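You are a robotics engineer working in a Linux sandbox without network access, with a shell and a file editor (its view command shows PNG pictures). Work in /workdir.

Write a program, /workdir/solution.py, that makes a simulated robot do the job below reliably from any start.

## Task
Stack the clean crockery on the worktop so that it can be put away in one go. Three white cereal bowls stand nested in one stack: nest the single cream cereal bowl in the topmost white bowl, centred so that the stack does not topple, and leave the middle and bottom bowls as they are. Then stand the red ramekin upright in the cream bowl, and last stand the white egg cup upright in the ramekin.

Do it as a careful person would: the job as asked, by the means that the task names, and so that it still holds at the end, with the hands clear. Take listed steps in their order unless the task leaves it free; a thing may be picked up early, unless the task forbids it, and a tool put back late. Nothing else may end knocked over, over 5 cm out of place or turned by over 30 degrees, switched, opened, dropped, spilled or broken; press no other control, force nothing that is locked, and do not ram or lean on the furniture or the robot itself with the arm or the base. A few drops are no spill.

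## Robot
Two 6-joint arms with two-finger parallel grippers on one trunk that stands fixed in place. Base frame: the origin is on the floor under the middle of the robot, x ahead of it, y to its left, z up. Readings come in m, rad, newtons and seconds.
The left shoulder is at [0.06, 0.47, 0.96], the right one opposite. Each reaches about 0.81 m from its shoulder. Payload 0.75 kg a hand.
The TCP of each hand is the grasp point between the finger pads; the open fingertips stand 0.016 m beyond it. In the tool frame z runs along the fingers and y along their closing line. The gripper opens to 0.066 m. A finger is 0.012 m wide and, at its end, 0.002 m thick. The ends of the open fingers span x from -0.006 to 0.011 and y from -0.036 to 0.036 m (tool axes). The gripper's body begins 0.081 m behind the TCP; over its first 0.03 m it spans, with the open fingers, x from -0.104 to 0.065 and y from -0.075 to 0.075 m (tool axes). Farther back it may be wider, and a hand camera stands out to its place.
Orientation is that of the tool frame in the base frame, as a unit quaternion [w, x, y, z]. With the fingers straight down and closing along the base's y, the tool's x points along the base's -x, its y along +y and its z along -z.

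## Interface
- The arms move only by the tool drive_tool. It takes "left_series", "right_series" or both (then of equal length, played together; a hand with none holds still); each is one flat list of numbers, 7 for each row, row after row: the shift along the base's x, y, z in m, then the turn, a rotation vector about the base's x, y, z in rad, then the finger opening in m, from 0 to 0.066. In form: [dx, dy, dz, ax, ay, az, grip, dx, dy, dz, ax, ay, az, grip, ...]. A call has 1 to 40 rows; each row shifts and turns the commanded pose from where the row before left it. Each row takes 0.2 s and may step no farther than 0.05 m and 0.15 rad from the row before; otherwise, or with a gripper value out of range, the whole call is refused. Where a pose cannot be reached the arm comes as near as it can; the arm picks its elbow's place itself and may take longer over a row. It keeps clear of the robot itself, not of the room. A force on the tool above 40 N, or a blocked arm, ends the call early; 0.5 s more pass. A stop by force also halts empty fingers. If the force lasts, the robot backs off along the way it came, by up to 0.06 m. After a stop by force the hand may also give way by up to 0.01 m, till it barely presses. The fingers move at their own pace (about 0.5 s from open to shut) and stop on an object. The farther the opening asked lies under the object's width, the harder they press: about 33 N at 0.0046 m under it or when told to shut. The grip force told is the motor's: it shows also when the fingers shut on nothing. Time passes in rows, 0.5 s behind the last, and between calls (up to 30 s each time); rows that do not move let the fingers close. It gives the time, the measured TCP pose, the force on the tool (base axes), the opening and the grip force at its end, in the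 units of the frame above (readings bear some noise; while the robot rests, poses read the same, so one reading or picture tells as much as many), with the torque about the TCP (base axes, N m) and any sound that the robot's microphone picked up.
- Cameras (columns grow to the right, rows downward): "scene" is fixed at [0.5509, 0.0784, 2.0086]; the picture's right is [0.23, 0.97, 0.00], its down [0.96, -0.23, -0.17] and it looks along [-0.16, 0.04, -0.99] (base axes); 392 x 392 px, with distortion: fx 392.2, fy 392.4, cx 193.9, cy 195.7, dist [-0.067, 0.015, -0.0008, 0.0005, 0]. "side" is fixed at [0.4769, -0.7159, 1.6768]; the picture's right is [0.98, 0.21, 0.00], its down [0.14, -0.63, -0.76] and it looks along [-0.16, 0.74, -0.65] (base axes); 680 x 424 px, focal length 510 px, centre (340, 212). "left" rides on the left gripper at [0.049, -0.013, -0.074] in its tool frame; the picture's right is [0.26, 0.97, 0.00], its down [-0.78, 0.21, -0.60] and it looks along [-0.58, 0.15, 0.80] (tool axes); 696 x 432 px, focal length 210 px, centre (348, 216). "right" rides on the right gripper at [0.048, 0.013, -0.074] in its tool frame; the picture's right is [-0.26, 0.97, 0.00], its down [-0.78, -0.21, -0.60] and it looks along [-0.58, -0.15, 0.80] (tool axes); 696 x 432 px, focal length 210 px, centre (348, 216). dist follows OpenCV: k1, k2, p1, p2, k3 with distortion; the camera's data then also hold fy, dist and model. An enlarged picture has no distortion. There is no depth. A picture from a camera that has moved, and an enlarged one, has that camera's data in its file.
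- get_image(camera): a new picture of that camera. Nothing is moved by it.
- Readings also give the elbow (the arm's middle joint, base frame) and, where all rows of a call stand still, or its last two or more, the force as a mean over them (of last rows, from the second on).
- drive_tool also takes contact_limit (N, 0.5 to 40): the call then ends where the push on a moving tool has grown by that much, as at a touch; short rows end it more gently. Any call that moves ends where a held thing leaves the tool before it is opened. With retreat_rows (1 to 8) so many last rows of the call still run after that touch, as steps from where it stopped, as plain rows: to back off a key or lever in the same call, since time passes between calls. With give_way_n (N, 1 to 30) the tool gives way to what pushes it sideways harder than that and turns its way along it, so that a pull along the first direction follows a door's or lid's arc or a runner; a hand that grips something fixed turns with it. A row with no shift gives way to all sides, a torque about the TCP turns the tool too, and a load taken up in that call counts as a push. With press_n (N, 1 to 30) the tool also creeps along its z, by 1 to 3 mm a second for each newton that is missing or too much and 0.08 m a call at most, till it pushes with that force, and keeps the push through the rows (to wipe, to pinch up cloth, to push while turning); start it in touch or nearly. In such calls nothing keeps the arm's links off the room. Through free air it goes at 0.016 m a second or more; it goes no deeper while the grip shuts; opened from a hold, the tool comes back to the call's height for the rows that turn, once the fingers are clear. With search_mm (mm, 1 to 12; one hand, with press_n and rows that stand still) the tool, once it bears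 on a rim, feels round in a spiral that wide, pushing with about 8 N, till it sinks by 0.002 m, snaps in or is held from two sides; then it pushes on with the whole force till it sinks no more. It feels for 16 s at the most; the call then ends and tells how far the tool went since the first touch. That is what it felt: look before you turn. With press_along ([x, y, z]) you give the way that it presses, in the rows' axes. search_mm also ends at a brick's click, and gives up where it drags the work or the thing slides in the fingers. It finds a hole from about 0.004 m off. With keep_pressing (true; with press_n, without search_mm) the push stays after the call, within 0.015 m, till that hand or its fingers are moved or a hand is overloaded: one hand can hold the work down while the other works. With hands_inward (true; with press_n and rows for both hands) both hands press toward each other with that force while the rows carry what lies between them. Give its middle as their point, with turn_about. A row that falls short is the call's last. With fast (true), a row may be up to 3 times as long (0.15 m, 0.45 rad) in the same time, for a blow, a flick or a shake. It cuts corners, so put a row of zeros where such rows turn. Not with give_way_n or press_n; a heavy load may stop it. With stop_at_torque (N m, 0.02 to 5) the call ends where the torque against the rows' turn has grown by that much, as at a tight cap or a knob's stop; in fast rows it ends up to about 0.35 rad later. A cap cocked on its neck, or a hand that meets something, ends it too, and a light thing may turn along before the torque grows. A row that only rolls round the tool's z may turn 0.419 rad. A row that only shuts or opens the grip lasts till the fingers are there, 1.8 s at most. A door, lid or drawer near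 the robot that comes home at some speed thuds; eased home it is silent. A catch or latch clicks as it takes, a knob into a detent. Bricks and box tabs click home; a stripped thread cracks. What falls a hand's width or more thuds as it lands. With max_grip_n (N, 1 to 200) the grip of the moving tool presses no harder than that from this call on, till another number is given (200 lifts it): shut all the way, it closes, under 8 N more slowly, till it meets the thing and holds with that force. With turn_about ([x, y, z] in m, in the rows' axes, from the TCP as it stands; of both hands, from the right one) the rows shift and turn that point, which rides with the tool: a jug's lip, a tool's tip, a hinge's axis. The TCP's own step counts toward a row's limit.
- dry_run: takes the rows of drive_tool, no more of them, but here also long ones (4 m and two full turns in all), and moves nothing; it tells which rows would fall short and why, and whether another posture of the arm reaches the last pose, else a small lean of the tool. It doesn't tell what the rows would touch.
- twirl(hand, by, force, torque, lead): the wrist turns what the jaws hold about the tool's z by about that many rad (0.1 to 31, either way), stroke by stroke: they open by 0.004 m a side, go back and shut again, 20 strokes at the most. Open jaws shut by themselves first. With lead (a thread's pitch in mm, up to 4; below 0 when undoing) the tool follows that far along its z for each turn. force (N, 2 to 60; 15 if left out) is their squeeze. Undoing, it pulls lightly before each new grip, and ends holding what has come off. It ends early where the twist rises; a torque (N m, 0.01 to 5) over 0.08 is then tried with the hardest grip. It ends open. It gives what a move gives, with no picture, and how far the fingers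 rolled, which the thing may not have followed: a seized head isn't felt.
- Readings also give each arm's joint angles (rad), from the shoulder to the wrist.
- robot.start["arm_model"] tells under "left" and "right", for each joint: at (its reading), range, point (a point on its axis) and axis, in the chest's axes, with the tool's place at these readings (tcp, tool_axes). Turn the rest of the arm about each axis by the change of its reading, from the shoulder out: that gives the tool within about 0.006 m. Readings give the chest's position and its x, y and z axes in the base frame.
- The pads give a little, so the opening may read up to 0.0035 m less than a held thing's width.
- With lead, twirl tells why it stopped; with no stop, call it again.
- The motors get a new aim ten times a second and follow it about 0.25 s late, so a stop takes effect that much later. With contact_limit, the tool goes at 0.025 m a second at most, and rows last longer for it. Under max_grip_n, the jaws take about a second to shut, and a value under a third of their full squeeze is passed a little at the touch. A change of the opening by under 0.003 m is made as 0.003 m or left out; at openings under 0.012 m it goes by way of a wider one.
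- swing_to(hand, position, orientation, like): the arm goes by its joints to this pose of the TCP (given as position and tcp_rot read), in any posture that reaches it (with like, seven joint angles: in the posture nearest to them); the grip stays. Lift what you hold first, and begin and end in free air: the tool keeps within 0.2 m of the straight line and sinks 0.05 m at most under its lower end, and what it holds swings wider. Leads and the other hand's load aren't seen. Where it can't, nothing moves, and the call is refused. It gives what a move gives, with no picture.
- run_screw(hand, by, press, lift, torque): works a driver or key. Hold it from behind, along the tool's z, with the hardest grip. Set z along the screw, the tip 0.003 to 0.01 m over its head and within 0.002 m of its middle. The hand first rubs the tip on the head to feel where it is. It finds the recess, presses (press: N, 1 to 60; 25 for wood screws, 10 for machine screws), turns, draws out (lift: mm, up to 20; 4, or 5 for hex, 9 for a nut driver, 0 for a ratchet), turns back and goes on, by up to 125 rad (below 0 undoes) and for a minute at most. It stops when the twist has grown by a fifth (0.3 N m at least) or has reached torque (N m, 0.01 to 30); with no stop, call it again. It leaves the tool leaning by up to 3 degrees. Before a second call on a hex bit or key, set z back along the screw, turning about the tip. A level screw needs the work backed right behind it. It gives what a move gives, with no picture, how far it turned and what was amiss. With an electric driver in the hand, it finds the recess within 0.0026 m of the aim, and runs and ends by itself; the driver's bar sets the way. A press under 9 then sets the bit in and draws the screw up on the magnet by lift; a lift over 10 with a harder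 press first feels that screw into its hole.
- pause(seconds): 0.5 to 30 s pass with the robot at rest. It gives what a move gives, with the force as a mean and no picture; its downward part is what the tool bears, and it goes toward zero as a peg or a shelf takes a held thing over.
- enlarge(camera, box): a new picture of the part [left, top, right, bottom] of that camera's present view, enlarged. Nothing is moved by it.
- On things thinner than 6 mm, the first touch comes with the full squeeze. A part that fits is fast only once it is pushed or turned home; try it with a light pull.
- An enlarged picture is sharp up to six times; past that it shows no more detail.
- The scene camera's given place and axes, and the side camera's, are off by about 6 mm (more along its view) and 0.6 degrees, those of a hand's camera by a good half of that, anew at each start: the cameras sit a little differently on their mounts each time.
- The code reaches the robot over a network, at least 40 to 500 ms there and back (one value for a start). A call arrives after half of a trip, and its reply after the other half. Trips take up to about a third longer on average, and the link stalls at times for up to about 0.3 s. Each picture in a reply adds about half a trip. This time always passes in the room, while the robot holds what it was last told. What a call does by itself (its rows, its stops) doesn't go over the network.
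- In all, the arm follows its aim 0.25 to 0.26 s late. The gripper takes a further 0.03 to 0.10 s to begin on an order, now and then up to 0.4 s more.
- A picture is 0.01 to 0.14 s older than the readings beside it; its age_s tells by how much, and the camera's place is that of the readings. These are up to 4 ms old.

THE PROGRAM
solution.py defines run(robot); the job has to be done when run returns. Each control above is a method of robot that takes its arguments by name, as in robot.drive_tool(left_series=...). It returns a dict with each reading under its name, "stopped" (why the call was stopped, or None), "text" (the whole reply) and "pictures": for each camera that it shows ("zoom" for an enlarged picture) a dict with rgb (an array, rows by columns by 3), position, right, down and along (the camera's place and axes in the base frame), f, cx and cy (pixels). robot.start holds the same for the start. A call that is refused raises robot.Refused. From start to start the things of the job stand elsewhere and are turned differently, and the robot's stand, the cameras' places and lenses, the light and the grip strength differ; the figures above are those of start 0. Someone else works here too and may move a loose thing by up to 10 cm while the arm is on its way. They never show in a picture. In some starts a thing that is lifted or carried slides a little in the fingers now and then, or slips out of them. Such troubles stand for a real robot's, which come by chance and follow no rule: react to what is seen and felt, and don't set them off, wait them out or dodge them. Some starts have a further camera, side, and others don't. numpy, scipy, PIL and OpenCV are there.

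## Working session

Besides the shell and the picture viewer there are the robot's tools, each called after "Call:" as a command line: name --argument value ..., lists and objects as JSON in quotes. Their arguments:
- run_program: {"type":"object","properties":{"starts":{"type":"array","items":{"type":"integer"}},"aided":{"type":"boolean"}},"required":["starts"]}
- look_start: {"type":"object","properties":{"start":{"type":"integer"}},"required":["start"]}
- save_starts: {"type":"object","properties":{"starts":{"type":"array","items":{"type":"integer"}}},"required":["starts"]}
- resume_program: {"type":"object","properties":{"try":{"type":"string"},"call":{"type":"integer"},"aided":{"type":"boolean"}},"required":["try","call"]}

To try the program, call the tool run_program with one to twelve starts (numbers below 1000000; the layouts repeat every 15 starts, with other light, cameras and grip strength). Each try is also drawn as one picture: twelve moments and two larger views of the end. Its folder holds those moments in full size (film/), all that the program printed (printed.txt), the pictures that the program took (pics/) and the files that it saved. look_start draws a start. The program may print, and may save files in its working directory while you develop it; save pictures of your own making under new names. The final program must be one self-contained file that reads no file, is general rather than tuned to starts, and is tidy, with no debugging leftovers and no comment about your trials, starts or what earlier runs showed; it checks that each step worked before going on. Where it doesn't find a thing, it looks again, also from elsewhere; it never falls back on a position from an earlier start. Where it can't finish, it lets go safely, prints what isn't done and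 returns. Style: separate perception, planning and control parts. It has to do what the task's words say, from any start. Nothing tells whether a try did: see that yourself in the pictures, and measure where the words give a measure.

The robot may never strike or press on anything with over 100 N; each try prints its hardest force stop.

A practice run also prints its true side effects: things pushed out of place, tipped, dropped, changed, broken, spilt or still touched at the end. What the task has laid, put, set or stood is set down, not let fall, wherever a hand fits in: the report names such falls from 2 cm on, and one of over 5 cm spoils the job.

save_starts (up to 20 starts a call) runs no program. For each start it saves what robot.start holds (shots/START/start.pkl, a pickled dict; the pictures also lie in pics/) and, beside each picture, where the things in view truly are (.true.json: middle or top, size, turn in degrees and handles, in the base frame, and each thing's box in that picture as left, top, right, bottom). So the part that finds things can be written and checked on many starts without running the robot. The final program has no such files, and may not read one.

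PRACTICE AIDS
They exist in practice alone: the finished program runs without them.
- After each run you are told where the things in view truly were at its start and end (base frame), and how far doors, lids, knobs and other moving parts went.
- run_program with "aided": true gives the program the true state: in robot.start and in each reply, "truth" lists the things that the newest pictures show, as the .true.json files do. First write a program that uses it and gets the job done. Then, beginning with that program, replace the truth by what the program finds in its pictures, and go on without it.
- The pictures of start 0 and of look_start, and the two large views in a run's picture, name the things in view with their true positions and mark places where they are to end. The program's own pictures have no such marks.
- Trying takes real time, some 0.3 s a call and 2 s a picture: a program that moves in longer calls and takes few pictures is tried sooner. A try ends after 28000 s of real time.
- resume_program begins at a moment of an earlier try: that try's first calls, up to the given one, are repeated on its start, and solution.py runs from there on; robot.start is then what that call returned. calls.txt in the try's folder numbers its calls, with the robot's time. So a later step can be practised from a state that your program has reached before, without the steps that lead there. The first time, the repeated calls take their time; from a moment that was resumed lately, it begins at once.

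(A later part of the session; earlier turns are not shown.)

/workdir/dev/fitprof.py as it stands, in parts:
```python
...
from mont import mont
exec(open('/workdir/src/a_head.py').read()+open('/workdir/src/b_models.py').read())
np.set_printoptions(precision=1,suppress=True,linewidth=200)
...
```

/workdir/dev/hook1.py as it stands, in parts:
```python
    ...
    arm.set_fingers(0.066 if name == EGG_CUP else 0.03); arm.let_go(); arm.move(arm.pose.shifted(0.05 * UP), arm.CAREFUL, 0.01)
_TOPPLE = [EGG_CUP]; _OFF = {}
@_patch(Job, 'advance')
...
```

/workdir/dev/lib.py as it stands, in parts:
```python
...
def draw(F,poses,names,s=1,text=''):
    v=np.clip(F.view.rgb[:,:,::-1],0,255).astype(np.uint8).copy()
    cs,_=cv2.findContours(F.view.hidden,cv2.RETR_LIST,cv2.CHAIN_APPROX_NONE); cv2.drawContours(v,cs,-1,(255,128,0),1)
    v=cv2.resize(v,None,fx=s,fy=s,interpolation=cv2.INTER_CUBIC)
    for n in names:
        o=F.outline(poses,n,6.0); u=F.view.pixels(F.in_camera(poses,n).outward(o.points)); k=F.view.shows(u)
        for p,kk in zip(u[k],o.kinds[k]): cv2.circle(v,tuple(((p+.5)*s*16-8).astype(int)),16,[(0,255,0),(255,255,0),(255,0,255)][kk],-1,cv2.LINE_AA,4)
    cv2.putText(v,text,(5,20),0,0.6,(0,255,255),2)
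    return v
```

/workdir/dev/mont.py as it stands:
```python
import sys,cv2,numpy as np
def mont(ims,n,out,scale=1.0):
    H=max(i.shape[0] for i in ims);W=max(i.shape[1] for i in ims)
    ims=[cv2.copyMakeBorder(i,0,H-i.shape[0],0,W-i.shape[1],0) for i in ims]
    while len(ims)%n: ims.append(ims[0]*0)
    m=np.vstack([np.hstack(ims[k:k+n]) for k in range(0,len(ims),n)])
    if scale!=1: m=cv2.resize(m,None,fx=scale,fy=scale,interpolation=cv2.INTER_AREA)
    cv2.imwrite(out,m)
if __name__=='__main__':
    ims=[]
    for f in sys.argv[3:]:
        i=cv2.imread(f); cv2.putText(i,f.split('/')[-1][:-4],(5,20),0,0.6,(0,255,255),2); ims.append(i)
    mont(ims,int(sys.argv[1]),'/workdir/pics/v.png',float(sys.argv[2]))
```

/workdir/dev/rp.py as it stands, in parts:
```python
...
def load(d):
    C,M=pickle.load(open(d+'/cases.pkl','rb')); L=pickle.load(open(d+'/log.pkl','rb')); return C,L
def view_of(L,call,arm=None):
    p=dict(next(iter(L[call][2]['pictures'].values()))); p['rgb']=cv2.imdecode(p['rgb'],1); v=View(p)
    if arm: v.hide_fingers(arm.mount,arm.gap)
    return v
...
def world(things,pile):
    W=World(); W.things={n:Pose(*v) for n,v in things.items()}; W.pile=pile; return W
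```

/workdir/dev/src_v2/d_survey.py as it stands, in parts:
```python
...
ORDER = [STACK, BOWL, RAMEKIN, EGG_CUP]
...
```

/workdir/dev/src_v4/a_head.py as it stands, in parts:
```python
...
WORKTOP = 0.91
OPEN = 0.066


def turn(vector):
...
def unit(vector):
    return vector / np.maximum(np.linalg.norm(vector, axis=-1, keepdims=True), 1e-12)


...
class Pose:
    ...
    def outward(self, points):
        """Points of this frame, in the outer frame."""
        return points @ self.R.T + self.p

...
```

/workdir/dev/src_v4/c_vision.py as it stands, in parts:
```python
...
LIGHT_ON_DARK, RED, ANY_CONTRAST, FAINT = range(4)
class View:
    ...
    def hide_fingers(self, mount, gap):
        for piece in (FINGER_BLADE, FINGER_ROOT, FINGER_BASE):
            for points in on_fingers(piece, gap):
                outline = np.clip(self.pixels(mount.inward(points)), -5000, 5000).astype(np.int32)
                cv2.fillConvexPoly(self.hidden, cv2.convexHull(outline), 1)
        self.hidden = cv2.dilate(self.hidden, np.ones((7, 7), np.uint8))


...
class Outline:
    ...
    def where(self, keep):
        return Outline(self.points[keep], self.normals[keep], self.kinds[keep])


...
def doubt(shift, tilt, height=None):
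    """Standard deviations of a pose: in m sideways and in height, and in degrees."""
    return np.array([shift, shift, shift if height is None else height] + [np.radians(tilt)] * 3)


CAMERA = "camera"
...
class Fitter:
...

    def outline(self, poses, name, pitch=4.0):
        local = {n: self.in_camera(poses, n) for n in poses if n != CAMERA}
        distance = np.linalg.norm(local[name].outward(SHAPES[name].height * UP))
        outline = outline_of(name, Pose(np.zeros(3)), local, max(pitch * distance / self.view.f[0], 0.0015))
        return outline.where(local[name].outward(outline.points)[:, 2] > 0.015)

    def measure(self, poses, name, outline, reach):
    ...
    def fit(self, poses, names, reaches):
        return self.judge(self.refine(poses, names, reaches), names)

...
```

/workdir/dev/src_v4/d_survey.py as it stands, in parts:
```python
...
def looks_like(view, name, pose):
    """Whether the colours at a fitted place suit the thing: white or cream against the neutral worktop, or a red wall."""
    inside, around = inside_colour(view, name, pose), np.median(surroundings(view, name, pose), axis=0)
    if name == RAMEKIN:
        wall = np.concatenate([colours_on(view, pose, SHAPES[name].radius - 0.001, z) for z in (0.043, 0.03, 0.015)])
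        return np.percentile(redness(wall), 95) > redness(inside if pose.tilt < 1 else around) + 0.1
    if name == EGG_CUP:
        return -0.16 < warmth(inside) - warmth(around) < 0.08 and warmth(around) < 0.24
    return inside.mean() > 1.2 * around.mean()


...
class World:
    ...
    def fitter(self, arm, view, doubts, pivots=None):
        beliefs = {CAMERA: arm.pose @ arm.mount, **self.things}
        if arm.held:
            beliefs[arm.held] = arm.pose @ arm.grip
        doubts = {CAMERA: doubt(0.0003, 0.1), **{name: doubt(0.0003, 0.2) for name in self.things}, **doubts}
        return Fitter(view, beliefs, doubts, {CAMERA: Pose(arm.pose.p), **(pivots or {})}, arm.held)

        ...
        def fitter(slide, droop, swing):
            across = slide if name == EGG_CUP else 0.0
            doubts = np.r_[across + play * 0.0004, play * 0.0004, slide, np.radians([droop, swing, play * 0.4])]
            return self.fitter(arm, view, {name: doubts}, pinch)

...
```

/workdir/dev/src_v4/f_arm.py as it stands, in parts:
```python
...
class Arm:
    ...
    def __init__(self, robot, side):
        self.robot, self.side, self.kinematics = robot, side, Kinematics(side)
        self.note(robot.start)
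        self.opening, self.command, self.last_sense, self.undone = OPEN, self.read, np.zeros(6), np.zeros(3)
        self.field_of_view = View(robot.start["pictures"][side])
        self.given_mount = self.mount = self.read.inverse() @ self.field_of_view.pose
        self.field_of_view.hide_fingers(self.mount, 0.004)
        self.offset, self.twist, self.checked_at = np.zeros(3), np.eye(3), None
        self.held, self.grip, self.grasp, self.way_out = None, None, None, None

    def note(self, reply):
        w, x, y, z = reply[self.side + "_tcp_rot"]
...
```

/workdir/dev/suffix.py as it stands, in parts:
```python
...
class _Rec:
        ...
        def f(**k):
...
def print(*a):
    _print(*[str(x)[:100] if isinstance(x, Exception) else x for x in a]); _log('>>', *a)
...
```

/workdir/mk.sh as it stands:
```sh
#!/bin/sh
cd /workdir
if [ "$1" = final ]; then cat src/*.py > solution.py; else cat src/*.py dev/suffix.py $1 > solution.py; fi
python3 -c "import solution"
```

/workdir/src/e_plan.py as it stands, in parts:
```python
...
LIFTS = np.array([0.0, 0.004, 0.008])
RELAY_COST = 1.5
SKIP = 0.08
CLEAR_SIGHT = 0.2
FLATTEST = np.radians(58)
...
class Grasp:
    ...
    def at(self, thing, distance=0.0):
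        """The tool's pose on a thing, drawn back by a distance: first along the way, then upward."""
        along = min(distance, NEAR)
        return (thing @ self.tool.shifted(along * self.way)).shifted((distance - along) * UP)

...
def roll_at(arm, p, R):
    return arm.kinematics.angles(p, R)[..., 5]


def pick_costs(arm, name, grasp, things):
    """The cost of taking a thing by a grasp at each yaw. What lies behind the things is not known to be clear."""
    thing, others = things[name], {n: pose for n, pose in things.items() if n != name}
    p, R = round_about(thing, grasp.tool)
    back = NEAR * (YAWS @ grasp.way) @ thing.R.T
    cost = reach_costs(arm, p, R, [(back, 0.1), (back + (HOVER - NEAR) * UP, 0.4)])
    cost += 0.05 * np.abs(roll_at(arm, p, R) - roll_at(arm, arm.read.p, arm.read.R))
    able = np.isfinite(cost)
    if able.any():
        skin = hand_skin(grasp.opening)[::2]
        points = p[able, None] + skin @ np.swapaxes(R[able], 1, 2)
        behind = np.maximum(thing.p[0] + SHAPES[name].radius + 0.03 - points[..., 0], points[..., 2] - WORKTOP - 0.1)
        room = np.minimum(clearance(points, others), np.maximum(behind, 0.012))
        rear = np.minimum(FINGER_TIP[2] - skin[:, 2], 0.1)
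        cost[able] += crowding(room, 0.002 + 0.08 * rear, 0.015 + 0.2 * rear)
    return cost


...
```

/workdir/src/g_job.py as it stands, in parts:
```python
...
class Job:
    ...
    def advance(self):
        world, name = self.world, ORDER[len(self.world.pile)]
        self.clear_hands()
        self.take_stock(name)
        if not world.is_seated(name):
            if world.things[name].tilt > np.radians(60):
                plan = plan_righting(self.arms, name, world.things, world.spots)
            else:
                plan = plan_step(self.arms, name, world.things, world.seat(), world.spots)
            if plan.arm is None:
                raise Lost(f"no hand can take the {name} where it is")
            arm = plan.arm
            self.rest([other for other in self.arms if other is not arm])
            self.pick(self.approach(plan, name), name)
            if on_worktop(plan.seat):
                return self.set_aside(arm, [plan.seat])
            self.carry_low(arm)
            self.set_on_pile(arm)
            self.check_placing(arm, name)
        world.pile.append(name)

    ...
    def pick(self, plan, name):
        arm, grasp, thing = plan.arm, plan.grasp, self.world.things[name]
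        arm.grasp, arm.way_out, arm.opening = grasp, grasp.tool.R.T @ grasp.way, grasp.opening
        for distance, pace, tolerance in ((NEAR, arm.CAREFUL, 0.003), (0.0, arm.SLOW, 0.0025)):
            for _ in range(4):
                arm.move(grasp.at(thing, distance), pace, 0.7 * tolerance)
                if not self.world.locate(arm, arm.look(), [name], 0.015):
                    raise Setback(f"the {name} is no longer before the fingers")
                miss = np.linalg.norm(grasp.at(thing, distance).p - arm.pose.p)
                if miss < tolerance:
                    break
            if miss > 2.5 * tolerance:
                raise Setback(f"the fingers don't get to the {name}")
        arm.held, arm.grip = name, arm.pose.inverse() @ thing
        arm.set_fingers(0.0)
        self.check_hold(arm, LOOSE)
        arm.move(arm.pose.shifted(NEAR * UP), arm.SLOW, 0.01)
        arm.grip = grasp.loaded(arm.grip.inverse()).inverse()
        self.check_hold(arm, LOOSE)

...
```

```bash
cd /workdir && grep -n -A12 "t207 PICK" runs/014_start12/dev.txt | cut -c1-230; grep -n -B8 "t207 PICK" runs/014_start12/dev.txt | cut -c1-230; ls runs/014_start12/f0[34]*.jpg | tr '\n' ' ' | sed 's#runs/014_start12/##g'
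```

```text
124:>> t207 PICK egg cup right cost 5.8 depth 18 skew -45 RELAY
125-   #103 t210 r rows 7 want [  0.3  -1.8 -45.1] miss [1.1 0.8 1. ]  [ 570.8 -244.9  947.8] gap 66.0 f 0 F [5. 1. 7.]  
126-P42 locate False egg c 0.50/83 fits 5 offset [-13.3  -0.1  -1.2] change [0. 0. 0.] twist [ 0.2 -1.7 -1.1] TRUE [ 555. -185.  933.] tilt 86
127->> Setback: the egg cup is no longer before the fingers
128-   #105 t213 r rows 10 want [ 10.7 -38.5   2.7] miss [-0.4  1.1 -1.5]  [ 580.9 -282.9  948.5] gap 66.0 f 0 F [-19.  -0.   0.]  
129-   #106 t219 r rows 30 want [-294.4 -257.2  220.9] miss [ 0.8 -0.2 -0.7]  [ 287.3 -540.3 1168.7] gap 66.0 f 0 F [13. -3. 11.]  
130-P43 survey missing ['egg cup'] {} ['TRUE [ 555. -185.  933.] tilt 86']
131-   #108 t223 l rows 9 want [-77.4 114.5   0.6] miss [ 0.4 -0.6  1.6]  [ 207.8  655.1 1171. ] gap 14.1 f 0 F [ -4.  -9. -10.]  
132-   #109 t225 r rows 9 want [ -79.9 -115.4    0.7] miss [-0.9 -0.8 -2.2]  [ 206.5 -656.5 1167.2] gap 66.0 f 0 F [ -6.   8. -11.]  
133-P44 survey missing ['egg cup'] {} ['TRUE [ 555. -185.  933.] tilt 86']
134-P45 survey missing ['egg cup'] {} ['TRUE [ 555. -185.  933.] tilt 86']
135-   #112 t230 l rows 9 want [  78.7 -115.    -1.6] miss [ 0.1 -0.3 -1.2]  [ 286.6  539.8 1168.2] gap 14.1 f 0 F [-8. -1. -7.]  
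136-   #113 t234 r rows 16 want [198.1 403.1  -3.2] miss [-1.2 -0.6 -0.7]  [ 403.4 -254.  1163.3] gap 66.0 f 0 F [-12.  -7. -10.]  
116-P39 survey missing ['egg cup'] {} ['TRUE [ 555. -185.  933.] tilt 86']
117-   #97 t183 l rows 9 want [  79.  -114.5    0.3] miss [-1.7  1.1 -0.6]  [ 284.8  541.2 1168.8] gap 14.1 f 0 F [-9. -1. -8.]  
118-   #98 t187 r rows 16 want [200.  375.1  -5.6] miss [ 1.1 -1.3 -3.3]  [ 407.5 -281.1 1159.2] gap 66.0 f 0 F [-7. -5. -4.]  
119-P40 locate True cream 0.96/28 ramek 0.72/78 fits 9 offset [-13.9  -1.8  -1.9] change [-2.7 -2.1 -2.2] twist [ 0.2 -1.6  0.1] 
120-P40 survey missing [] {'egg c': [543.0, -187.0, 86]} ['TRUE [ 555. -185.  933.] tilt 86']
121-   #100 t206 r rows 22 want [ 162.9   37.4 -166.5] miss [0.7 1.3 8.8]  [ 570.9 -242.7 1001.3] gap 66.0 f 0 F [ 4. -0.  7.]  
122-   #101 t207 r rows 4 want [-0.7 -1.3 -8.8] miss [-0.3  0.5 -0.2]  [ 569.9 -243.5  992.3] gap 66.0 f 0 F [5. 0. 8.]  
123-P41 locate True egg c 0.99/122 fits 1 offset [-13.3  -0.1  -1.2] change [0.5 1.7 0.7] twist [ 0.2 -1.7 -1.1] 
124:>> t207 PICK egg cup right cost 5.8 depth 18 skew -45 RELAY
f030_loc.jpg f030_meas.jpg f031_loc.jpg f031_meas.jpg f032_loc.jpg f032_meas.jpg f033_loc.jpg f033_meas.jpg f034_loc.jpg f034_meas.jpg f035_loc.jpg f035_meas.jpg f036_loc.jpg f036_meas.jpg f040_loc.jpg f041_loc.jpg f042_loc.jpg f046_loc.jpg f047_loc.jpg f048_loc.jpg 
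```

```bash
cd /workdir && python3 dev/mont.py 2 1 runs/014_start12/f041_loc.jpg runs/014_start12/f042_loc.jpg
```

```text
(no output)
```

View /workdir/pics/v.png

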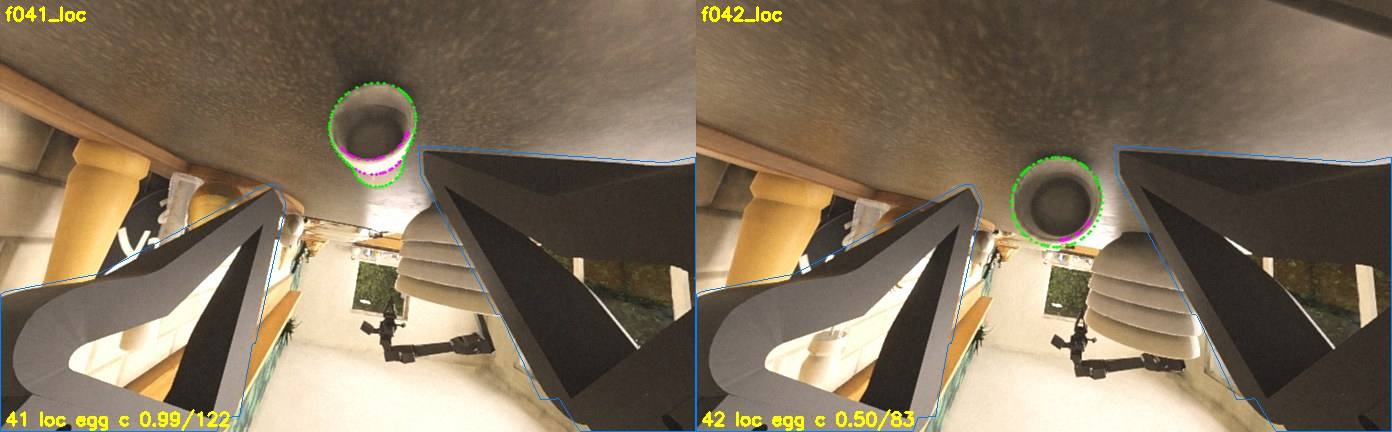

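```bash
cd /workdir && python3 - <<'E'
def sub(f,a,b):
    s=open(f).read(); assert s.count(a)==1,(f,a,s.count(a)); open(f,'w').write(s.replace(a,b))
sub('src/c_vision.py','''    def outline(self, poses, name, pitch=4.0):
        local =''','''    def outline(self, poses, name, pitch=4.0):
        """A thing's visible edges. Seen at a flat angle, the worktop may shine brighter than a thing that lies on it."""
        local =''')
sub('src/c_vision.py','''        return outline.where(local[name].outward(outline.points)[:, 2] > 0.015)
''','''        if poses[name].tilt > TOPPLED:
            flat = unit(poses[CAMERA].p - poses[name].outward(outline.points))[:, 2] < 0.4
            outline.kinds[flat & (outline.kinds == LIGHT_ON_DARK)] = FAINT
        return outline.where(local[name].outward(outline.points)[:, 2] > 0.015)
''')
sub('src/a_head.py','''OPEN = 0.066
''','''OPEN = 0.066
TOPPLED = np.radians(60)
''')
sub('src/d_survey.py','inside if pose.tilt < 1 else around','around if pose.tilt > TOPPLED else inside')
sub('src/g_job.py','tilt > np.radians(60)','tilt > TOPPLED')
sub('src/e_plan.py','''    """The cost of taking a thing by a grasp at each yaw. What lies behind the things is not known to be clear."""''',
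'''    """The cost of taking a thing by a grasp at each yaw. What lies behind the things is not known to be clear,
    and a pose that has been tried on the thing before has evidently failed."""''')
sub('src/e_plan.py','''    cost += 0.05 * np.abs(roll_at(arm, p, R) - roll_at(arm, arm.read.p, arm.read.R))
''','''    cost += 0.05 * np.abs(roll_at(arm, p, R) - roll_at(arm, arm.read.p, arm.read.R))
    for pose in arm.tried[name]:
        cost += RETRY_COST * ((np.linalg.norm(p - pose.p, axis=1) < 0.025) & (np.sum(R * pose.R, axis=(1, 2)) > 2.85))
''')
sub('src/e_plan.py','''RELAY_COST = 1.5
''','''RELAY_COST = 1.5
RETRY_COST = 1.0
''')
sub('src/f_arm.py','''        self.held, self.grip, self.grasp, self.way_out = None, None, None, None
''','''        self.held, self.grip, self.grasp, self.way_out = None, None, None, None
        self.tried = {name: [] for name in ORDER}
''')
sub('src/g_job.py','''grasp.tool.R.T @ grasp.way, grasp.opening
''','''grasp.tool.R.T @ grasp.way, grasp.opening
        arm.tried[name].append(grasp.at(thing))
''')
E
cat dev/rp.py; cat > dev/t24.py <<'E'
from rp import *
C,L=load('/workdir/runs/014_start12')
for kind,i,call,st,things,pile,a in C:
    if kind=='locate' and i in (41,42,47,48):
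        arm=arm_of(L,st); v=view_of(L,call); v.hide_fingers(arm.mount,arm.gap); W=world(things,pile)
        F=W.fitter(arm,v,{CAMERA:np.maximum(arm.doubt(),doubt(a[1]/3,0,0))}); f=F.fit(F.beliefs,a[0],(8,6,4,3)); print(i,'%.2f'%f.quality,(f.poses[CAMERA].p-F.beliefs[CAMERA].p)*1e3)
E
```

```text
from lib import *
class FA(Arm):
    def __init__(s,st):
        s.kinematics=Kinematics(st['side'])
        for k,v in st.items(): setattr(s,k,Pose(*v) if isinstance(v,tuple) else v)
def load(d):
    C,M=pickle.load(open(d+'/cases.pkl','rb')); L=pickle.load(open(d+'/log.pkl','rb')); return C,L
def view_of(L,call,arm=None):
    p=dict(next(iter(L[call][2]['pictures'].values()))); p['rgb']=cv2.imdecode(p['rgb'],1); v=View(p)
    if arm: v.hide_fingers(arm.mount,arm.gap)
    return v
def truth(L,call,name):
    for t in L[call][2].get('truth',[]):
        if 'foot_top_z' in t and t['name']=={BOWL:'cereal bowl'}.get(name,name): return t
def world(things,pile):
    W=World(); W.things={n:Pose(*v) for n,v in things.items()}; W.pile=pile; return W
```

```bash
cd /workdir && sed -i 's/arm=arm_of(L,st)/arm=FA(st)/' dev/t24.py && python3 dev/t24.py && sed -i 's/^_TOPPLE = \[EGG_CUP\]/_TOPPLE = [RAMEKIN, EGG_CUP]/' dev/hook1.py && ./mk.sh dev/hook1.py
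```

```text
41 0.93 [-1.2  1.5  0.5]
42 0.90 [ 0.7 -3.8  1.2]
47 0.92 [-3.3 -0.6  1.5]
48 0.89 [ 1.3 -4.4  1.5]
```

Call:
run_program --starts '[12,2,5]' --aided true

```text
start 12: the program ran to its end; ended at 471 s after 223 calls; force stops 0; side effects: none; picture: runs/015_start12/film.png
truly, at the start (base frame, m): cereal bowl middle [0.41, 0.232, 0.944], turned 54.0 degrees; cereal bowl top [0.39, -0.015, 0.967], turned -90.0 degrees; ramekin middle [0.326, -0.232, 0.933], turned 171.0 degrees; bowl top [0.41, 0.232, 0.918], turned 54.0 degrees; egg cup middle [0.549, -0.18, 0.941], turned 103.0 degrees; ramekin top [0.326, -0.232, 0.918], turned 171.0 degrees; right hotplate lid middle [0.567, 0.725, 0.904], turned to -0.0 degrees (shut 0.0, open 88.0)
truly, at the end (base frame, m): cereal bowl middle [0.39, -0.012, 1.018], turned 22.0 degrees; cereal bowl top [0.39, -0.015, 0.967], turned -90.0 degrees; ramekin middle [0.391, -0.009, 1.022], turned 126.0 degrees; bowl top [0.39, -0.012, 0.992], turned 22.0 degrees; egg cup middle [0.541, -0.227, 0.933], turned 16.0 degrees; ramekin top [0.392, -0.008, 1.007], turned 126.0 degrees; cereal bowl middle [0.39, -0.015, 0.993], turned -90.0 degrees; cereal bowl middle [0.39, -0.015, 0.969], turned -90.0 degrees; cereal bowl middle [0.39, -0.015, 0.944], turned -90.0 degrees; white salt shaker middle [0.877, -0.159, 0.97], turned -90.0 degrees; gold egg ornament middle [0.772, 0.053, 0.982], turned -90.0 degrees; tall wooden pepper mill middle [0.878, -0.025, 1.087], turned -90.0 degrees; right hotplate lid middle [0.567, 0.725, 0.904], turned to -0.0 degrees (shut 0.0, open 88.0); clear salt mill middle [0.832, 0.051, 1.035], turned -90.0 degrees
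truly, parts that move: right hotplate lid turns from 0 (shut) to 88 (open) degrees: -0 at the start, -0 to -0 on the way, -0 at the end; right unit top drawer slides from 0 (shut) to 420 (open) mm: 0 at the start, 0 to 0 on the way, 0 at the end; salt mill head turns from 0 (shut) to 360 (open) degrees: 0 at the start, 0 to 0 on the way, 0 at the end
opple ramekin inf
Setback: the right hand is held up
t43 slid [-0.8 -1.6  0. ] [ 9.7 -0.8 -0.5] depth 25.4
t49 slid [0.5 0.2 1.3] [-9.  -0.3  0.3] depth 24.1
t80 PICK ramekin right cost 0.1 depth 26 skew 10 RELAY
topple ramekin 2.2
t140 PICK egg cup right cost 1.0 depth 20 skew 30 RELAY
topple egg cup 0.6
t190 PICK cream bowl left cost 1.8 depth 18 skew -0
t261 PICK ramekin right cost 4.5 depth 18 skew 20
Setback: the right hand is held up
t336 PICK ramekin right cost 4.5 depth 18 skew 20
Setback: the ramekin doesn't stand in the pile as it should
Traceback (most recent call last):
  File "solution.py", line 1788, in run
    _run(rec)
    ~~~~^^^^^
  File "solution.py", line 1684, in run
    Job(robot).do()
    ~~~~~~~~~~~~~^^
  File "solution.py", line 1454, in do
    spent += self.attempt(self.advance) or 1
             ~~~~~~~~~~~~^^^^^^^^^^^^^^
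  File "solution.py", line 1463, in attempt
    step()
    ~~~~^^
  File "solution.py", line 1725, in <lambda>
    setattr(cls, name, lambda *a, **k: f(old, *a, **k))
                                       ~^^^^^^^^^^^^^^
  File "solution.py", line 1813, in _
    return old(s)
  File "solution.py", line 1482, in advance
    self.pick(self.approach(plan, name), name)
              ~~~~~~~~~~~~~^^^^^^^^^^^^
  File "solution.py", line 1567, in approach
    if not self.world.locate(arm, arm.look(), [name], 0.045):
           ~~~~~~~~~~~~~~~~~^^^^^^^^^^^^^^^^^^^^^^^^^^^^^^^^
  File "solution.py", line 1725, in <lambda>
    setattr(cls, name, lambda *a, **k: f(old, *a, **k))
                                       ~^^^^^^^^^^^^^^
  File "solution.py", line 1750, in _
    _log(f"P{_D['n']} locate", ok, _save('loc', names), 'offset', arm.offset * 1e3, 'change', (arm.offset - was) * 1e3, 'twist', np.degrees(turn_vector(arm.twist)), '' if ok else _tr(names[-1]))
                                   ~~~~~^^^^^^^^^^^^^^
  File "solution.py", line 1735, in _save
    cv2.imwrite(f"f{_D['n']:03d}_{tag}.jpg", _draw(*b, f"{_D['n']} {tag} {s}"), [1, 88])
                                             ~~~~~^^^^^^^^^^^^^^^^^^^^^^^^^^^^
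  File "solution.py", line 1719, in _draw
    for p, kk in zip(u[k], o.kinds[k]): cv2.circle(v, tuple((p * 16).astype(int)), 16, [(0, 255, 0), (255, 255, 0), (255, 0, 255)][kk], -1, cv2.LINE_AA, 4)
                                                                                       ~~~~~~~~~~~~~~~~~~~~~~~~~~~~~~~~~~~~~~~~~~~^^^^
IndexError: list index out of range

end t471 calls 224 pictures 71 cpu 87

start 2: the program ran to its end; ended at 410 s after 182 calls; force stops 0; side effects: none; picture: runs/015_start2/film.png
truly, at the start (base frame, m): cereal bowl middle [0.469, 0.066, 0.944], turned -102.0 degrees; cereal bowl top [0.44, -0.19, 0.967], turned -90.0 degrees; ramekin middle [0.478, -0.34, 0.933], turned 101.0 degrees; bowl top [0.469, 0.066, 0.918], turned -102.0 degrees; egg cup middle [0.622, -0.258, 0.941], turned 96.0 degrees; ramekin top [0.478, -0.34, 0.918], turned 101.0 degrees; cereal bowl middle [0.44, -0.19, 0.993], turned -90.0 degrees; cereal bowl middle [0.44, -0.19, 0.969], turned -90.0 degrees; cereal bowl middle [0.44, -0.19, 0.944], turned -90.0 degrees; right hotplate lid middle [0.617, 0.575, 0.904], turned to -0.0 degrees (shut 0.0, open 88.0)
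truly, at the end (base frame, m): cereal bowl middle [0.441, -0.192, 1.018], turned -116.0 degrees; cereal bowl top [0.44, -0.19, 0.967], turned -90.0 degrees; ramekin middle [0.441, -0.192, 1.022], turned 41.0 degrees; bowl top [0.441, -0.192, 0.992], turned -116.0 degrees; egg cup middle [0.363, 0.001, 0.933], turned -154.0 degrees; ramekin top [0.442, -0.192, 1.007], turned 41.0 degrees; cereal bowl middle [0.44, -0.19, 0.993], turned -90.0 degrees; cereal bowl middle [0.44, -0.19, 0.969], turned -90.0 degrees; cereal bowl middle [0.44, -0.19, 0.944], turned -90.0 degrees; right unit top drawer middle [0.553, -0.096, 0.753], slid to 0.0 (shut 0.0, open 0.42); white china owl middle [0.736, 0.153, 0.978], turned -110.0 degrees
truly, parts that move: right hotplate lid turns from 0 (shut) to 88 (open) degrees: -0 at the start, -0 to -0 on the way, -0 at the end; right unit top drawer slides from 0 (shut) to 420 (open) mm: 0 at the start, 0 to 0 on the way, 0 at the end; salt mill head turns from 0 (shut) to 360 (open) degrees: 0 at the start, 0 to 0 on the way, 0 at the end; right unit middle drawer slides from 0 (shut) to 420 (open) mm: 0 at the start, 0 to 0 on the way, 0 at the end
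t20 PICK ramekin right cost 0.1 depth 26 skew 10 RELAY
t31 slid [ 2.7 -0.1 16.4] [ 2.6 -0.3 -0.3] depth 10.0
topple ramekin 2.3
t76 PICK egg cup right cost 1.8 depth 19 skew -40 RELAY
topple egg cup 0.5
t128 PICK cream bowl left cost 0.4 depth 21 skew 0 RELAY
t170 PICK cream bowl right cost 1.4 depth 18 skew -0
t179 slid [1.7 3.4 1.8] [-0.4  0.3  2.2] depth 16.1
t245 PICK ramekin right cost 3.1 depth 22 skew -0
t331 PICK egg cup right cost 5.1 depth 16 skew 0 RELAY
Traceback (most recent call last):
  File "solution.py", line 1788, in run
    _run(rec)
    ~~~~^^^^^
  File "solution.py", line 1684, in run
    Job(robot).do()
    ~~~~~~~~~~~~~^^
  File "solution.py", line 1454, in do
    spent += self.attempt(self.advance) or 1
             ~~~~~~~~~~~~^^^^^^^^^^^^^^
  File "solution.py", line 1463, in attempt
    step()
    ~~~~^^
  File "solution.py", line 1725, in <lambda>
    setattr(cls, name, lambda *a, **k: f(old, *a, **k))
                                       ~^^^^^^^^^^^^^^
  File "solution.py", line 1813, in _
    return old(s)
  File "solution.py", line 1482, in advance
    self.pick(self.approach(plan, name), name)
              ~~~~~~~~~~~~~^^^^^^^^^^^^
  File "solution.py", line 1567, in approach
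    if not self.world.locate(arm, arm.look(), [name], 0.045):
           ~~~~~~~~~~~~~~~~~^^^^^^^^^^^^^^^^^^^^^^^^^^^^^^^^
  File "solution.py", line 1725, in <lambda>
    setattr(cls, name, lambda *a, **k: f(old, *a, **k))
                                       ~^^^^^^^^^^^^^^
  File "solution.py", line 1750, in _
    _log(f"P{_D['n']} locate", ok, _save('loc', names), 'offset', arm.offset * 1e3, 'change', (arm.offset - was) * 1e3, 'twist', np.degrees(turn_vector(arm.twist)), '' if ok else _tr(names[-1]))
                                   ~~~~~^^^^^^^^^^^^^^
  File "solution.py", line 1735, in _save
    cv2.imwrite(f"f{_D['n']:03d}_{tag}.jpg", _draw(*b, f"{_D['n']} {tag} {s}"), [1, 88])
                                             ~~~~~^^^^^^^^^^^^^^^^^^^^^^^^^^^^
  File "solution.py", line 1719, in _draw
    for p, kk in zip(u[k], o.kinds[k]): cv2.circle(v, tuple((p * 16).astype(int)), 16, [(0, 255, 0), (255, 255, 0), (255, 0, 255)][kk], -1, cv2.LINE_AA, 4)
                                                                                       ~~~~~~~~~~~~~~~~~~~~~~~~~~~~~~~~~~~~~~~~~~~^^^^
IndexError: list index out of range

end t410 calls 183 pictures 69 cpu 82

start 5: the program ran to its end; ended at 345 s after 177 calls; force stops 0; side effects: none; picture: runs/015_start5/film.png
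truly, at the start (base frame, m): cereal bowl middle [0.472, 0.166, 0.944], turned 4.0 degrees; cereal bowl top [0.423, -0.03, 0.967], turned -90.0 degrees; ramekin middle [0.349, -0.268, 0.933], turned 63.0 degrees; bowl top [0.472, 0.166, 0.918], turned 4.0 degrees; egg cup middle [0.606, -0.161, 0.941], turned 97.0 degrees; ramekin top [0.349, -0.268, 0.918], turned 63.0 degrees; right hotplate lid middle [0.567, 0.625, 0.904], turned to -0.0 degrees (shut 0.0, open 88.0)
truly, at the end (base frame, m): cereal bowl middle [0.422, -0.03, 1.018], turned -35.0 degrees; cereal bowl top [0.423, -0.03, 0.967], turned -90.0 degrees; ramekin middle [0.422, -0.03, 1.022], turned 35.0 degrees; bowl top [0.422, -0.03, 0.992], turned -35.0 degrees; egg cup middle [0.53, -0.194, 0.933], turned 35.0 degrees; ramekin top [0.422, -0.029, 1.007], turned 35.0 degrees; cereal bowl middle [0.423, -0.03, 0.993], turned -90.0 degrees; cereal bowl middle [0.423, -0.03, 0.969], turned -90.0 degrees; cereal bowl middle [0.423, -0.03, 0.944], turned -90.0 degrees; gold egg ornament middle [0.772, -0.047, 0.982], turned -90.0 degrees; white salt shaker middle [0.877, -0.259, 0.97], turned -90.0 degrees; clear salt mill middle [0.832, -0.049, 1.035], turned -90.0 degrees; tall wooden pepper mill middle [0.878, -0.125, 1.087], turned -90.0 degrees; copper pineapple ornament middle [0.822, 0.029, 1.012], turned -90.0 degrees; gold pear ornament middle [0.728, 0.093, 0.986], turned -90.0 degrees; right hotplate lid middle [0.567, 0.625, 0.904], turned to -0.0 degrees (shut 0.0, open 88.0)
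truly, parts that move: right hotplate lid turns from 0 (shut) to 88 (open) degrees: -0 at the start, -0 to -0 on the way, -0 at the end; salt mill head turns from 0 (shut) to 360 (open) degrees: 0 at the start, 0 to 0 on the way, 0 at the end; pepper mill head turns from 0 (shut) to 360 (open) degrees: -0 at the start, -0 to -0 on the way, -0 at the end
 cost 0.1 depth 26 skew -0 RELAY
topple ramekin inf
Setback: the right hand is held up
t56 PICK ramekin right cost 0.1 depth 26 skew -0 RELAY
topple ramekin inf
Setback: the right hand is held up
t82 slid [-0.9 -0.9 -0.2] [ 7.6 -1.8 -0.7] depth 24.8
t87 slid [0.4 0.3 0.7] [-7.2 -0.5  0.3] depth 24.1
t108 PICK ramekin right cost 0.1 depth 26 skew 10 RELAY
topple ramekin 2.0
t154 PICK egg cup right cost 1.7 depth 19 skew 40 RELAY
topple egg cup 0.3
t198 PICK cream bowl left cost 2.1 depth 18 skew -10
t264 PICK ramekin right cost 5.5 depth 18 skew 20
Traceback (most recent call last):
  File "solution.py", line 1788, in run
    _run(rec)
    ~~~~^^^^^
  File "solution.py", line 1684, in run
    Job(robot).do()
    ~~~~~~~~~~~~~^^
  File "solution.py", line 1454, in do
    spent += self.attempt(self.advance) or 1
             ~~~~~~~~~~~~^^^^^^^^^^^^^^
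  File "solution.py", line 1463, in attempt
    step()
    ~~~~^^
  File "solution.py", line 1725, in <lambda>
    setattr(cls, name, lambda *a, **k: f(old, *a, **k))
                                       ~^^^^^^^^^^^^^^
  File "solution.py", line 1813, in _
    return old(s)
  File "solution.py", line 1482, in advance
    self.pick(self.approach(plan, name), name)
              ~~~~~~~~~~~~~^^^^^^^^^^^^
  File "solution.py", line 1567, in approach
    if not self.world.locate(arm, arm.look(), [name], 0.045):
           ~~~~~~~~~~~~~~~~~^^^^^^^^^^^^^^^^^^^^^^^^^^^^^^^^
  File "solution.py", line 1725, in <lambda>
    setattr(cls, name, lambda *a, **k: f(old, *a, **k))
                                       ~^^^^^^^^^^^^^^
  File "solution.py", line 1750, in _
    _log(f"P{_D['n']} locate", ok, _save('loc', names), 'offset', arm.offset * 1e3, 'change', (arm.offset - was) * 1e3, 'twist', np.degrees(turn_vector(arm.twist)), '' if ok else _tr(names[-1]))
                                   ~~~~~^^^^^^^^^^^^^^
  File "solution.py", line 1735, in _save
    cv2.imwrite(f"f{_D['n']:03d}_{tag}.jpg", _draw(*b, f"{_D['n']} {tag} {s}"), [1, 88])
                                             ~~~~~^^^^^^^^^^^^^^^^^^^^^^^^^^^^
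  File "solution.py", line 1719, in _draw
    for p, kk in zip(u[k], o.kinds[k]): cv2.circle(v, tuple((p * 16).astype(int)), 16, [(0, 255, 0), (255, 255, 0), (255, 0, 255)][kk], -1, cv2.LINE_AA, 4)
                                                                                       ~~~~~~~~~~~~~~~~~~~~~~~~~~~~~~~~~~~~~~~~~~~^^^^
IndexError: list index out of range

end t345 calls 178 pictures 64 cpu 71
```

```bash
cd /workdir && sed -i 's/(255, 0, 255)\]\[kk\]/(255, 0, 255), (0, 128, 255)][kk]/' dev/suffix.py && sed -i 's/(255,0,255)\]\[kk\]/(255,0,255),(0,128,255)][kk]/' dev/lib.py && awk '/t261 PICK/,/doesn.t stand/' runs/015_start12/dev.txt | sed 's/fits [0-9]* //; s/twist.*//; s/gap .* F/F/' | cut -c1-175 | tail -n +8 | head -90
```

```text
P42 grip True ramek 0.92/199 centre [ 390.7 -178.   932.5] tilt 0.0 slid [ 0.7  2.8 -0.7] [0.3 0.3 0.8] depth 18.8 TRUE [ 400. -174.  933.] tilt 0
   #138 t272 r rows 10 want [ 0.  0. 40.] miss [ 0.7 -0.7 -5.2]  [ 359.2 -169.3  987.3] F [  1.   1. -12.]  
P43 grip True ramek 0.94/201 centre [ 390.6 -179.9  966.4] tilt 1.2 slid [ 0.1  0.1 -0.2] [-1.9 -0.   0.8] depth 18.9 TRUE [ 400. -176.  967.] tilt 1
   #140 t276 r rows 14 want [49.8 26.3  6.1] miss [-1.5  4.1  5.4]  [ 407.2 -139.2  998.2] F [-11. -14.  -7.]  
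   #141 t278 r rows 7 want [ 1.5 -4.1 -5.4] miss [-0.5  0.   1.6]  [ 408.2 -143.3  994.4] F [-13. -12.  -7.]  
P44 grip True ramek 0.86/203 centre [ 419.9 -179.8  973.4] tilt 1.2 slid [ 0.1 -0.   0.1] [-0.2  0.1  0.1] depth 18.7 TRUE [ 429. -177.  974.] tilt 1
   #143 t283 r rows 20 want [-62.7 132.2 133.6] miss [-12.2 -10.8 -11.6]  [ 333.3  -21.9 1116.2] F [-16. -22. -17.]  
   #144 t285 r rows 7 want [12.2 10.8 11.6] miss [-6.6 -7.  -6.2]  [ 338.9  -18.1 1121.6] F [-11. -18. -12.]  
   #145 t287 r rows 6 want [6.6 7.  6.2] miss [-4.6 -6.6 -6.2]  [ 340.9  -17.7 1121.6] F [-6. -8. -6.]  
   #146 t289 r rows 4 d [-0.2 -0.8 -0.1] [-0.2 -0.1  0.1] g0 -> [ 341.4  -18.  1121.2] F [ -7. -10.  -8.]  
   #147 t289 r rows 1 d [ -8.6 -13.5 -12.8] [0. 0. 0.] g0 -> [ 336.3  -26.1 1091.8] F [16. 23.  8.]  
>> Setback: the right hand is held up
P45 grip True ramek 0.89/208 centre [ 369.1  -29.3 1071.9] tilt 0.5 slid [-0.1 -0.1  0. ] [ 0.1 -0.1 -0.1] depth 18.7 TRUE [ 378.  -26. 1073.] tilt 1
   #149 t295 r rows 20 want [ -41.  -121.7 -108.7] miss [12.8 13.1 32.8]  [ 307.5 -135.8 1015.8] F [2. 2. 7.]  
   #150 t297 r rows 10 want [-12.8 -13.1 -32.8] miss [-1.3  1.5  0.2]  [ 293.4 -147.4  983.2] F [11. 13.  0.]  
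P46 grip True ramek 0.92/206 centre [ 325.  -156.3  962.8] tilt 0.6 slid [ 0.   0.2 -0.1] [-0.1  0.1  0.1] depth 18.8 TRUE [ 334. -152.  964.] tilt 0
   #152 t300 r rows 7 want [  2.   -1.2 -18.1] miss [ 0.2 -0.8  1.1]  [ 295.  -149.7  966. ] F [1. 1. 5.]  
P47 grip True ramek 0.91/206 centre [ 326.8 -159.1  945.5] tilt 0.3 slid [-0. -0.  0.] [-0.2 -0.   0. ] depth 18.8 TRUE [ 336. -155.  946.] tilt 1
   #154 t302 r rows 7 want [  0.3   1.4 -16.6] miss [-0.6  1.3  3.7]  [ 294.2 -147.6  952.6] F [-2. -4.  9.]  
   #155 t304 r rows 3 d [0. 0. 0.] [0. 0. 0.] g14 -> [ 294.1 -147.5  952.6] F [ 1.  1. -1.]  
   #156 t307 r rows 10 want [-3.  -0.6 39.9] miss [ 1.9 -0.  -3.9]  [ 293.  -148.1  988.6] F [  1.  -0. -10.]  
   #157 t312 r rows 23 want [  -6.5 -392.   180.8] miss [ 10.3 -35.7  20.9]  [ 296.8 -575.8 1190.3] F [-10.   4. -15.]  
   #158 t315 r rows 11 want [-10.3  35.7 -20.9] miss [-5.3 -3.1  3.9]  [ 281.2 -543.2 1173.3] F [10. -4. 12.]  
P48 survey missing ['egg cup'] {'ramek': [325.0, -157.0, 0]} ['TRUE [ 335. -153.  933.] tilt 0', 'TRUE [ 541. -227.  933.] tilt 86']
   #160 t332 r rows 20 want [  10.3  402.7 -134.6] miss [-54.5   2.3 -14.5]  [ 237.  -138.2 1024.2] F [2. 4. 7.]  
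   #161 t336 r rows 13 want [54.5 -2.3 14.5] miss [ 2.1 -3.9 -2.5]  [ 293.6 -144.4 1036.2] F [-10. -12.  -9.]  
P49 locate True ramek 0.89/234 offset [-8.3 -0.8 -0.7] change [-0.3 -0.  -0.8] 
>> t336 PICK ramekin right cost 4.5 depth 18 skew 20
   #163 t339 r rows 6 want [ -1.8   4.1 -41.8] miss [-2.   2.2  1. ]  [ 289.8 -138.3  995.5] F [2. 1. 7.]  
   #164 t340 r rows 3 want [ 2.  -2.2 -1. ] miss [ 0.7 -0.4 -1.4]  [ 292.5 -140.9  993.1] F [-8. -8. -3.]  
P50 locate True ramek 0.90/248 offset [-8.6 -0.7 -0.1] change [-0.3  0.1  0.6] 
   #166 t343 r rows 10 want [  2.1  -0.1 -38.8] miss [-0.  -1.1 -1.1]  [ 294.5 -142.5  952.9] F [1. 2. 7.]  
P51 locate True ramek 0.85/272 offset [-8.9 -0.6  0.6] change [-0.3  0.2  0.8] 
   #168 t345 r rows 3 d [0. 0. 0.] [0. 0. 0.] g0 -> [ 294.7 -142.7  952.5] F [ 0. -2.  7.]  
P52 grip True ramek 0.90/214 centre [ 324.1 -158.6  932.9] tilt 0.4 slid [ 1.1  0.9 -0.4] [0.6 0.  0.7] depth 18.7 TRUE [ 334. -154.  933.] tilt 1
   #170 t348 r rows 10 want [ 0.  0. 40.] miss [ 1.2 -0.3 -3.6]  [ 295.7 -143.4  988.5] F [ 3.  3. -8.]  
P53 grip True ramek 0.88/220 centre [ 324.8 -160.2  969.3] tilt 1.1 slid [ 0.2  0.  -0. ] [-2.3 -0.   1. ] depth 18.7 TRUE [ 335. -156.  970.] tilt 1
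   #172 t351 r rows 12 want [107.5 -10.1   3.4] miss [-0.5 -2.6 -2.7]  [ 402.6 -156.5  989.8] F [-13. -13.  -7.]  
   #173 t353 r rows 6 want [0.5 2.6 2.7] miss [-1.4  0.9 -0.5]  [ 401.7 -153.   992. ] F [-12. -13.  -7.]  
P54 grip True ramek 0.84/214 centre [ 413.2 -189.8  971.9] tilt 0.5 slid [ 0.1 -0.1  0.1] [-0.2  0.1  0.1] depth 18.6 TRUE [ 423. -187.  972.] tilt 0
   #175 t359 r rows 22 want [-55.  134.1 135.6] miss [-11.3 -11.6 -10.9]  [ 335.3  -30.8 1116.5] F [-17. -21. -18.]  
   #176 t361 r rows 7 want [11.3 11.6 10.9] miss [-5.1 -4.6 -3. ]  [ 341.5  -23.8 1124.4] F [-16. -22. -16.]  
P55 grip True ramek 0.87/218 centre [ 373.8  -17.6 1105.6] tilt 3.3 slid [-0.  -0.1  0.1] [-0.1 -0.2 -0. ] depth 18.5 TRUE [ 383.  -14. 1107.] tilt 3
P55 locate True white 0.97/13 cream 0.98/57 offset [-11.3   2.2   0.3] change [-2.4  2.7 -0.4] 
   #178 t364 r rows 11 want [  7.1   9.3 -41.8] miss [1.7 6.2 2.2]  [ 350.    -8.6 1084.6] F [-4. -8. -3.]  
P56 grip True ramek 0.88/219 centre [ 380.3   -7.4 1064.8] tilt 1.0 slid [-0.  -0.  -0.1] [-0.2 -0.1  0.1] depth 18.7 TRUE [ 392.   -7. 1066.] tilt 1
P56 locate True white 0.00/0 cream 1.00/66 offset [-11.    1.6   0.9] change [ 0.2 -0.5  0.6] 
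   #180 t367 r rows 8 want [ -1.6  -5.3 -22.7] miss [3.9 5.7 8.4]  [ 351.9   -8.5 1069.8] F [11. 16.  8.]  
P57 grip True ramek 0.90/220 centre [ 382.3   -7.9 1050.1] tilt 0.4 slid [ 0.1 -0.  -0. ] [-0.1  0.1  0.1] depth 18.6 TRUE [ 394.   -6. 1051.] tilt 0
P57 locate True white 0.00/0 cream 0.99/69 offset [-11.1   1.9   1.1] change [-0.1  0.2  0.3] 
   #182 t369 r rows 4 want [-3.6 -5.2 -4. ] miss [ 2.1  4.1 -4.1]  [ 350.1  -10.3 1061.3] F [15. 21.  7.]  
P58 grip True ramek 0.92/217 centre [ 380.3   -9.2 1042. ] tilt 0.5 slid [ 0.   0.1 -0. ] [ 0.1  0.1 -0. ] depth 18.7 TRUE [ 392.   -8. 1042.] tilt 1
P58 locate True white 1.00/15 cream 0.91/88 offset [-11.    1.4   1.2] change [ 0.1 -0.4  0. ] 
   #184 t372 r rows 6 want [ -1.9  -3.4 -11.8] miss [ 2.   3.4 -2.6]  [ 350.1  -10.6 1046.8] F [18. 25.  7.]  
P59 grip True ramek 0.91/218 centre [ 380.   -10.4 1026.9] tilt 1.1 slid [-0.  0. -0.] [-0.1  0.   0.1] depth 18.7 TRUE [ 391.   -9. 1027.] tilt 2
P59 locate True white 0.99/25 cream 0.93/81 offset [-10.7   1.3   1.3] change [ 0.3 -0.1  0.1] 
   #186 t374 r rows 3 want [-1.9 -2.6 -4.7] miss [2.  2.8 2.6]  [ 349.8  -11.  1044.4] F [17. 24.  8.]  
P60 grip True ramek 0.91/215 centre [ 380.5  -10.6 1025.5] tilt 0.3 slid [-0. -0. -0.] [-0.1 -0.1  0. ] depth 18.7 TRUE [ 392.   -9. 1025.] tilt 1
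P60 locate True white 0.88/25 cream 0.94/85 offset [-10.7   0.8   1.4] change [-0.  -0.5  0.1] 
   #188 t376 r rows 1 d [2.  2.8 2.6] [0. 0. 0.] g0 -> [ 350.   -10.7 1050.2] F [ -7. -10. -13.]  
   #189 t378 r rows 3 d [0. 0. 0.] [0. 0. 0.] g14 -> [ 349.8  -10.4 1050.6] F [-2. -3. -2.]  
   #190 t380 r rows 10 want [-3.2 -0.7 39.9] miss [-1.5 -3.5 -7.2]  [ 345.1  -14.6 1083.3] F [ -6. -11.  -9.]  
P61 locate True white 0.90/24 cream 0.97/125 offset [-10.9   0.9   1. ] change [-0.2  0.  -0.4] 
P61 measure True ramek 0.75/230 centre [ 379.6  -10.8 1023.5] tilt 6.1 off seat [2.  4.5 0.9] TRUE [ 391.   -9. 1022.] tilt 6
   #192 t383 r rows 7 want [ 0.  0. 45.] miss [ -2.2  -3.3 -20.4]  [ 342.5  -18.3 1107.6] F [ -1.   0. -10.]  
   #193 t385 r rows 7 want [ 2.2  3.3 20.4] miss [-4.5 -6.9 -4.1]  [ 340.2  -21.9 1123.9] F [ 4.  6. -3.]  
P62 locate True white 0.96/24 cream 0.98/110 offset [-10.8   0.2   0.7] change [ 0.1 -0.6 -0.3] 
P62 measure True ramek 0.82/230 centre [ 379.7  -10.6 1022.4] tilt 7.3 off seat [ 2.3  5.1 -0.2] TRUE [ 391.   -9. 1022.] tilt 6
>> Setback: the ramekin doesn't stand in the pile as it should
```

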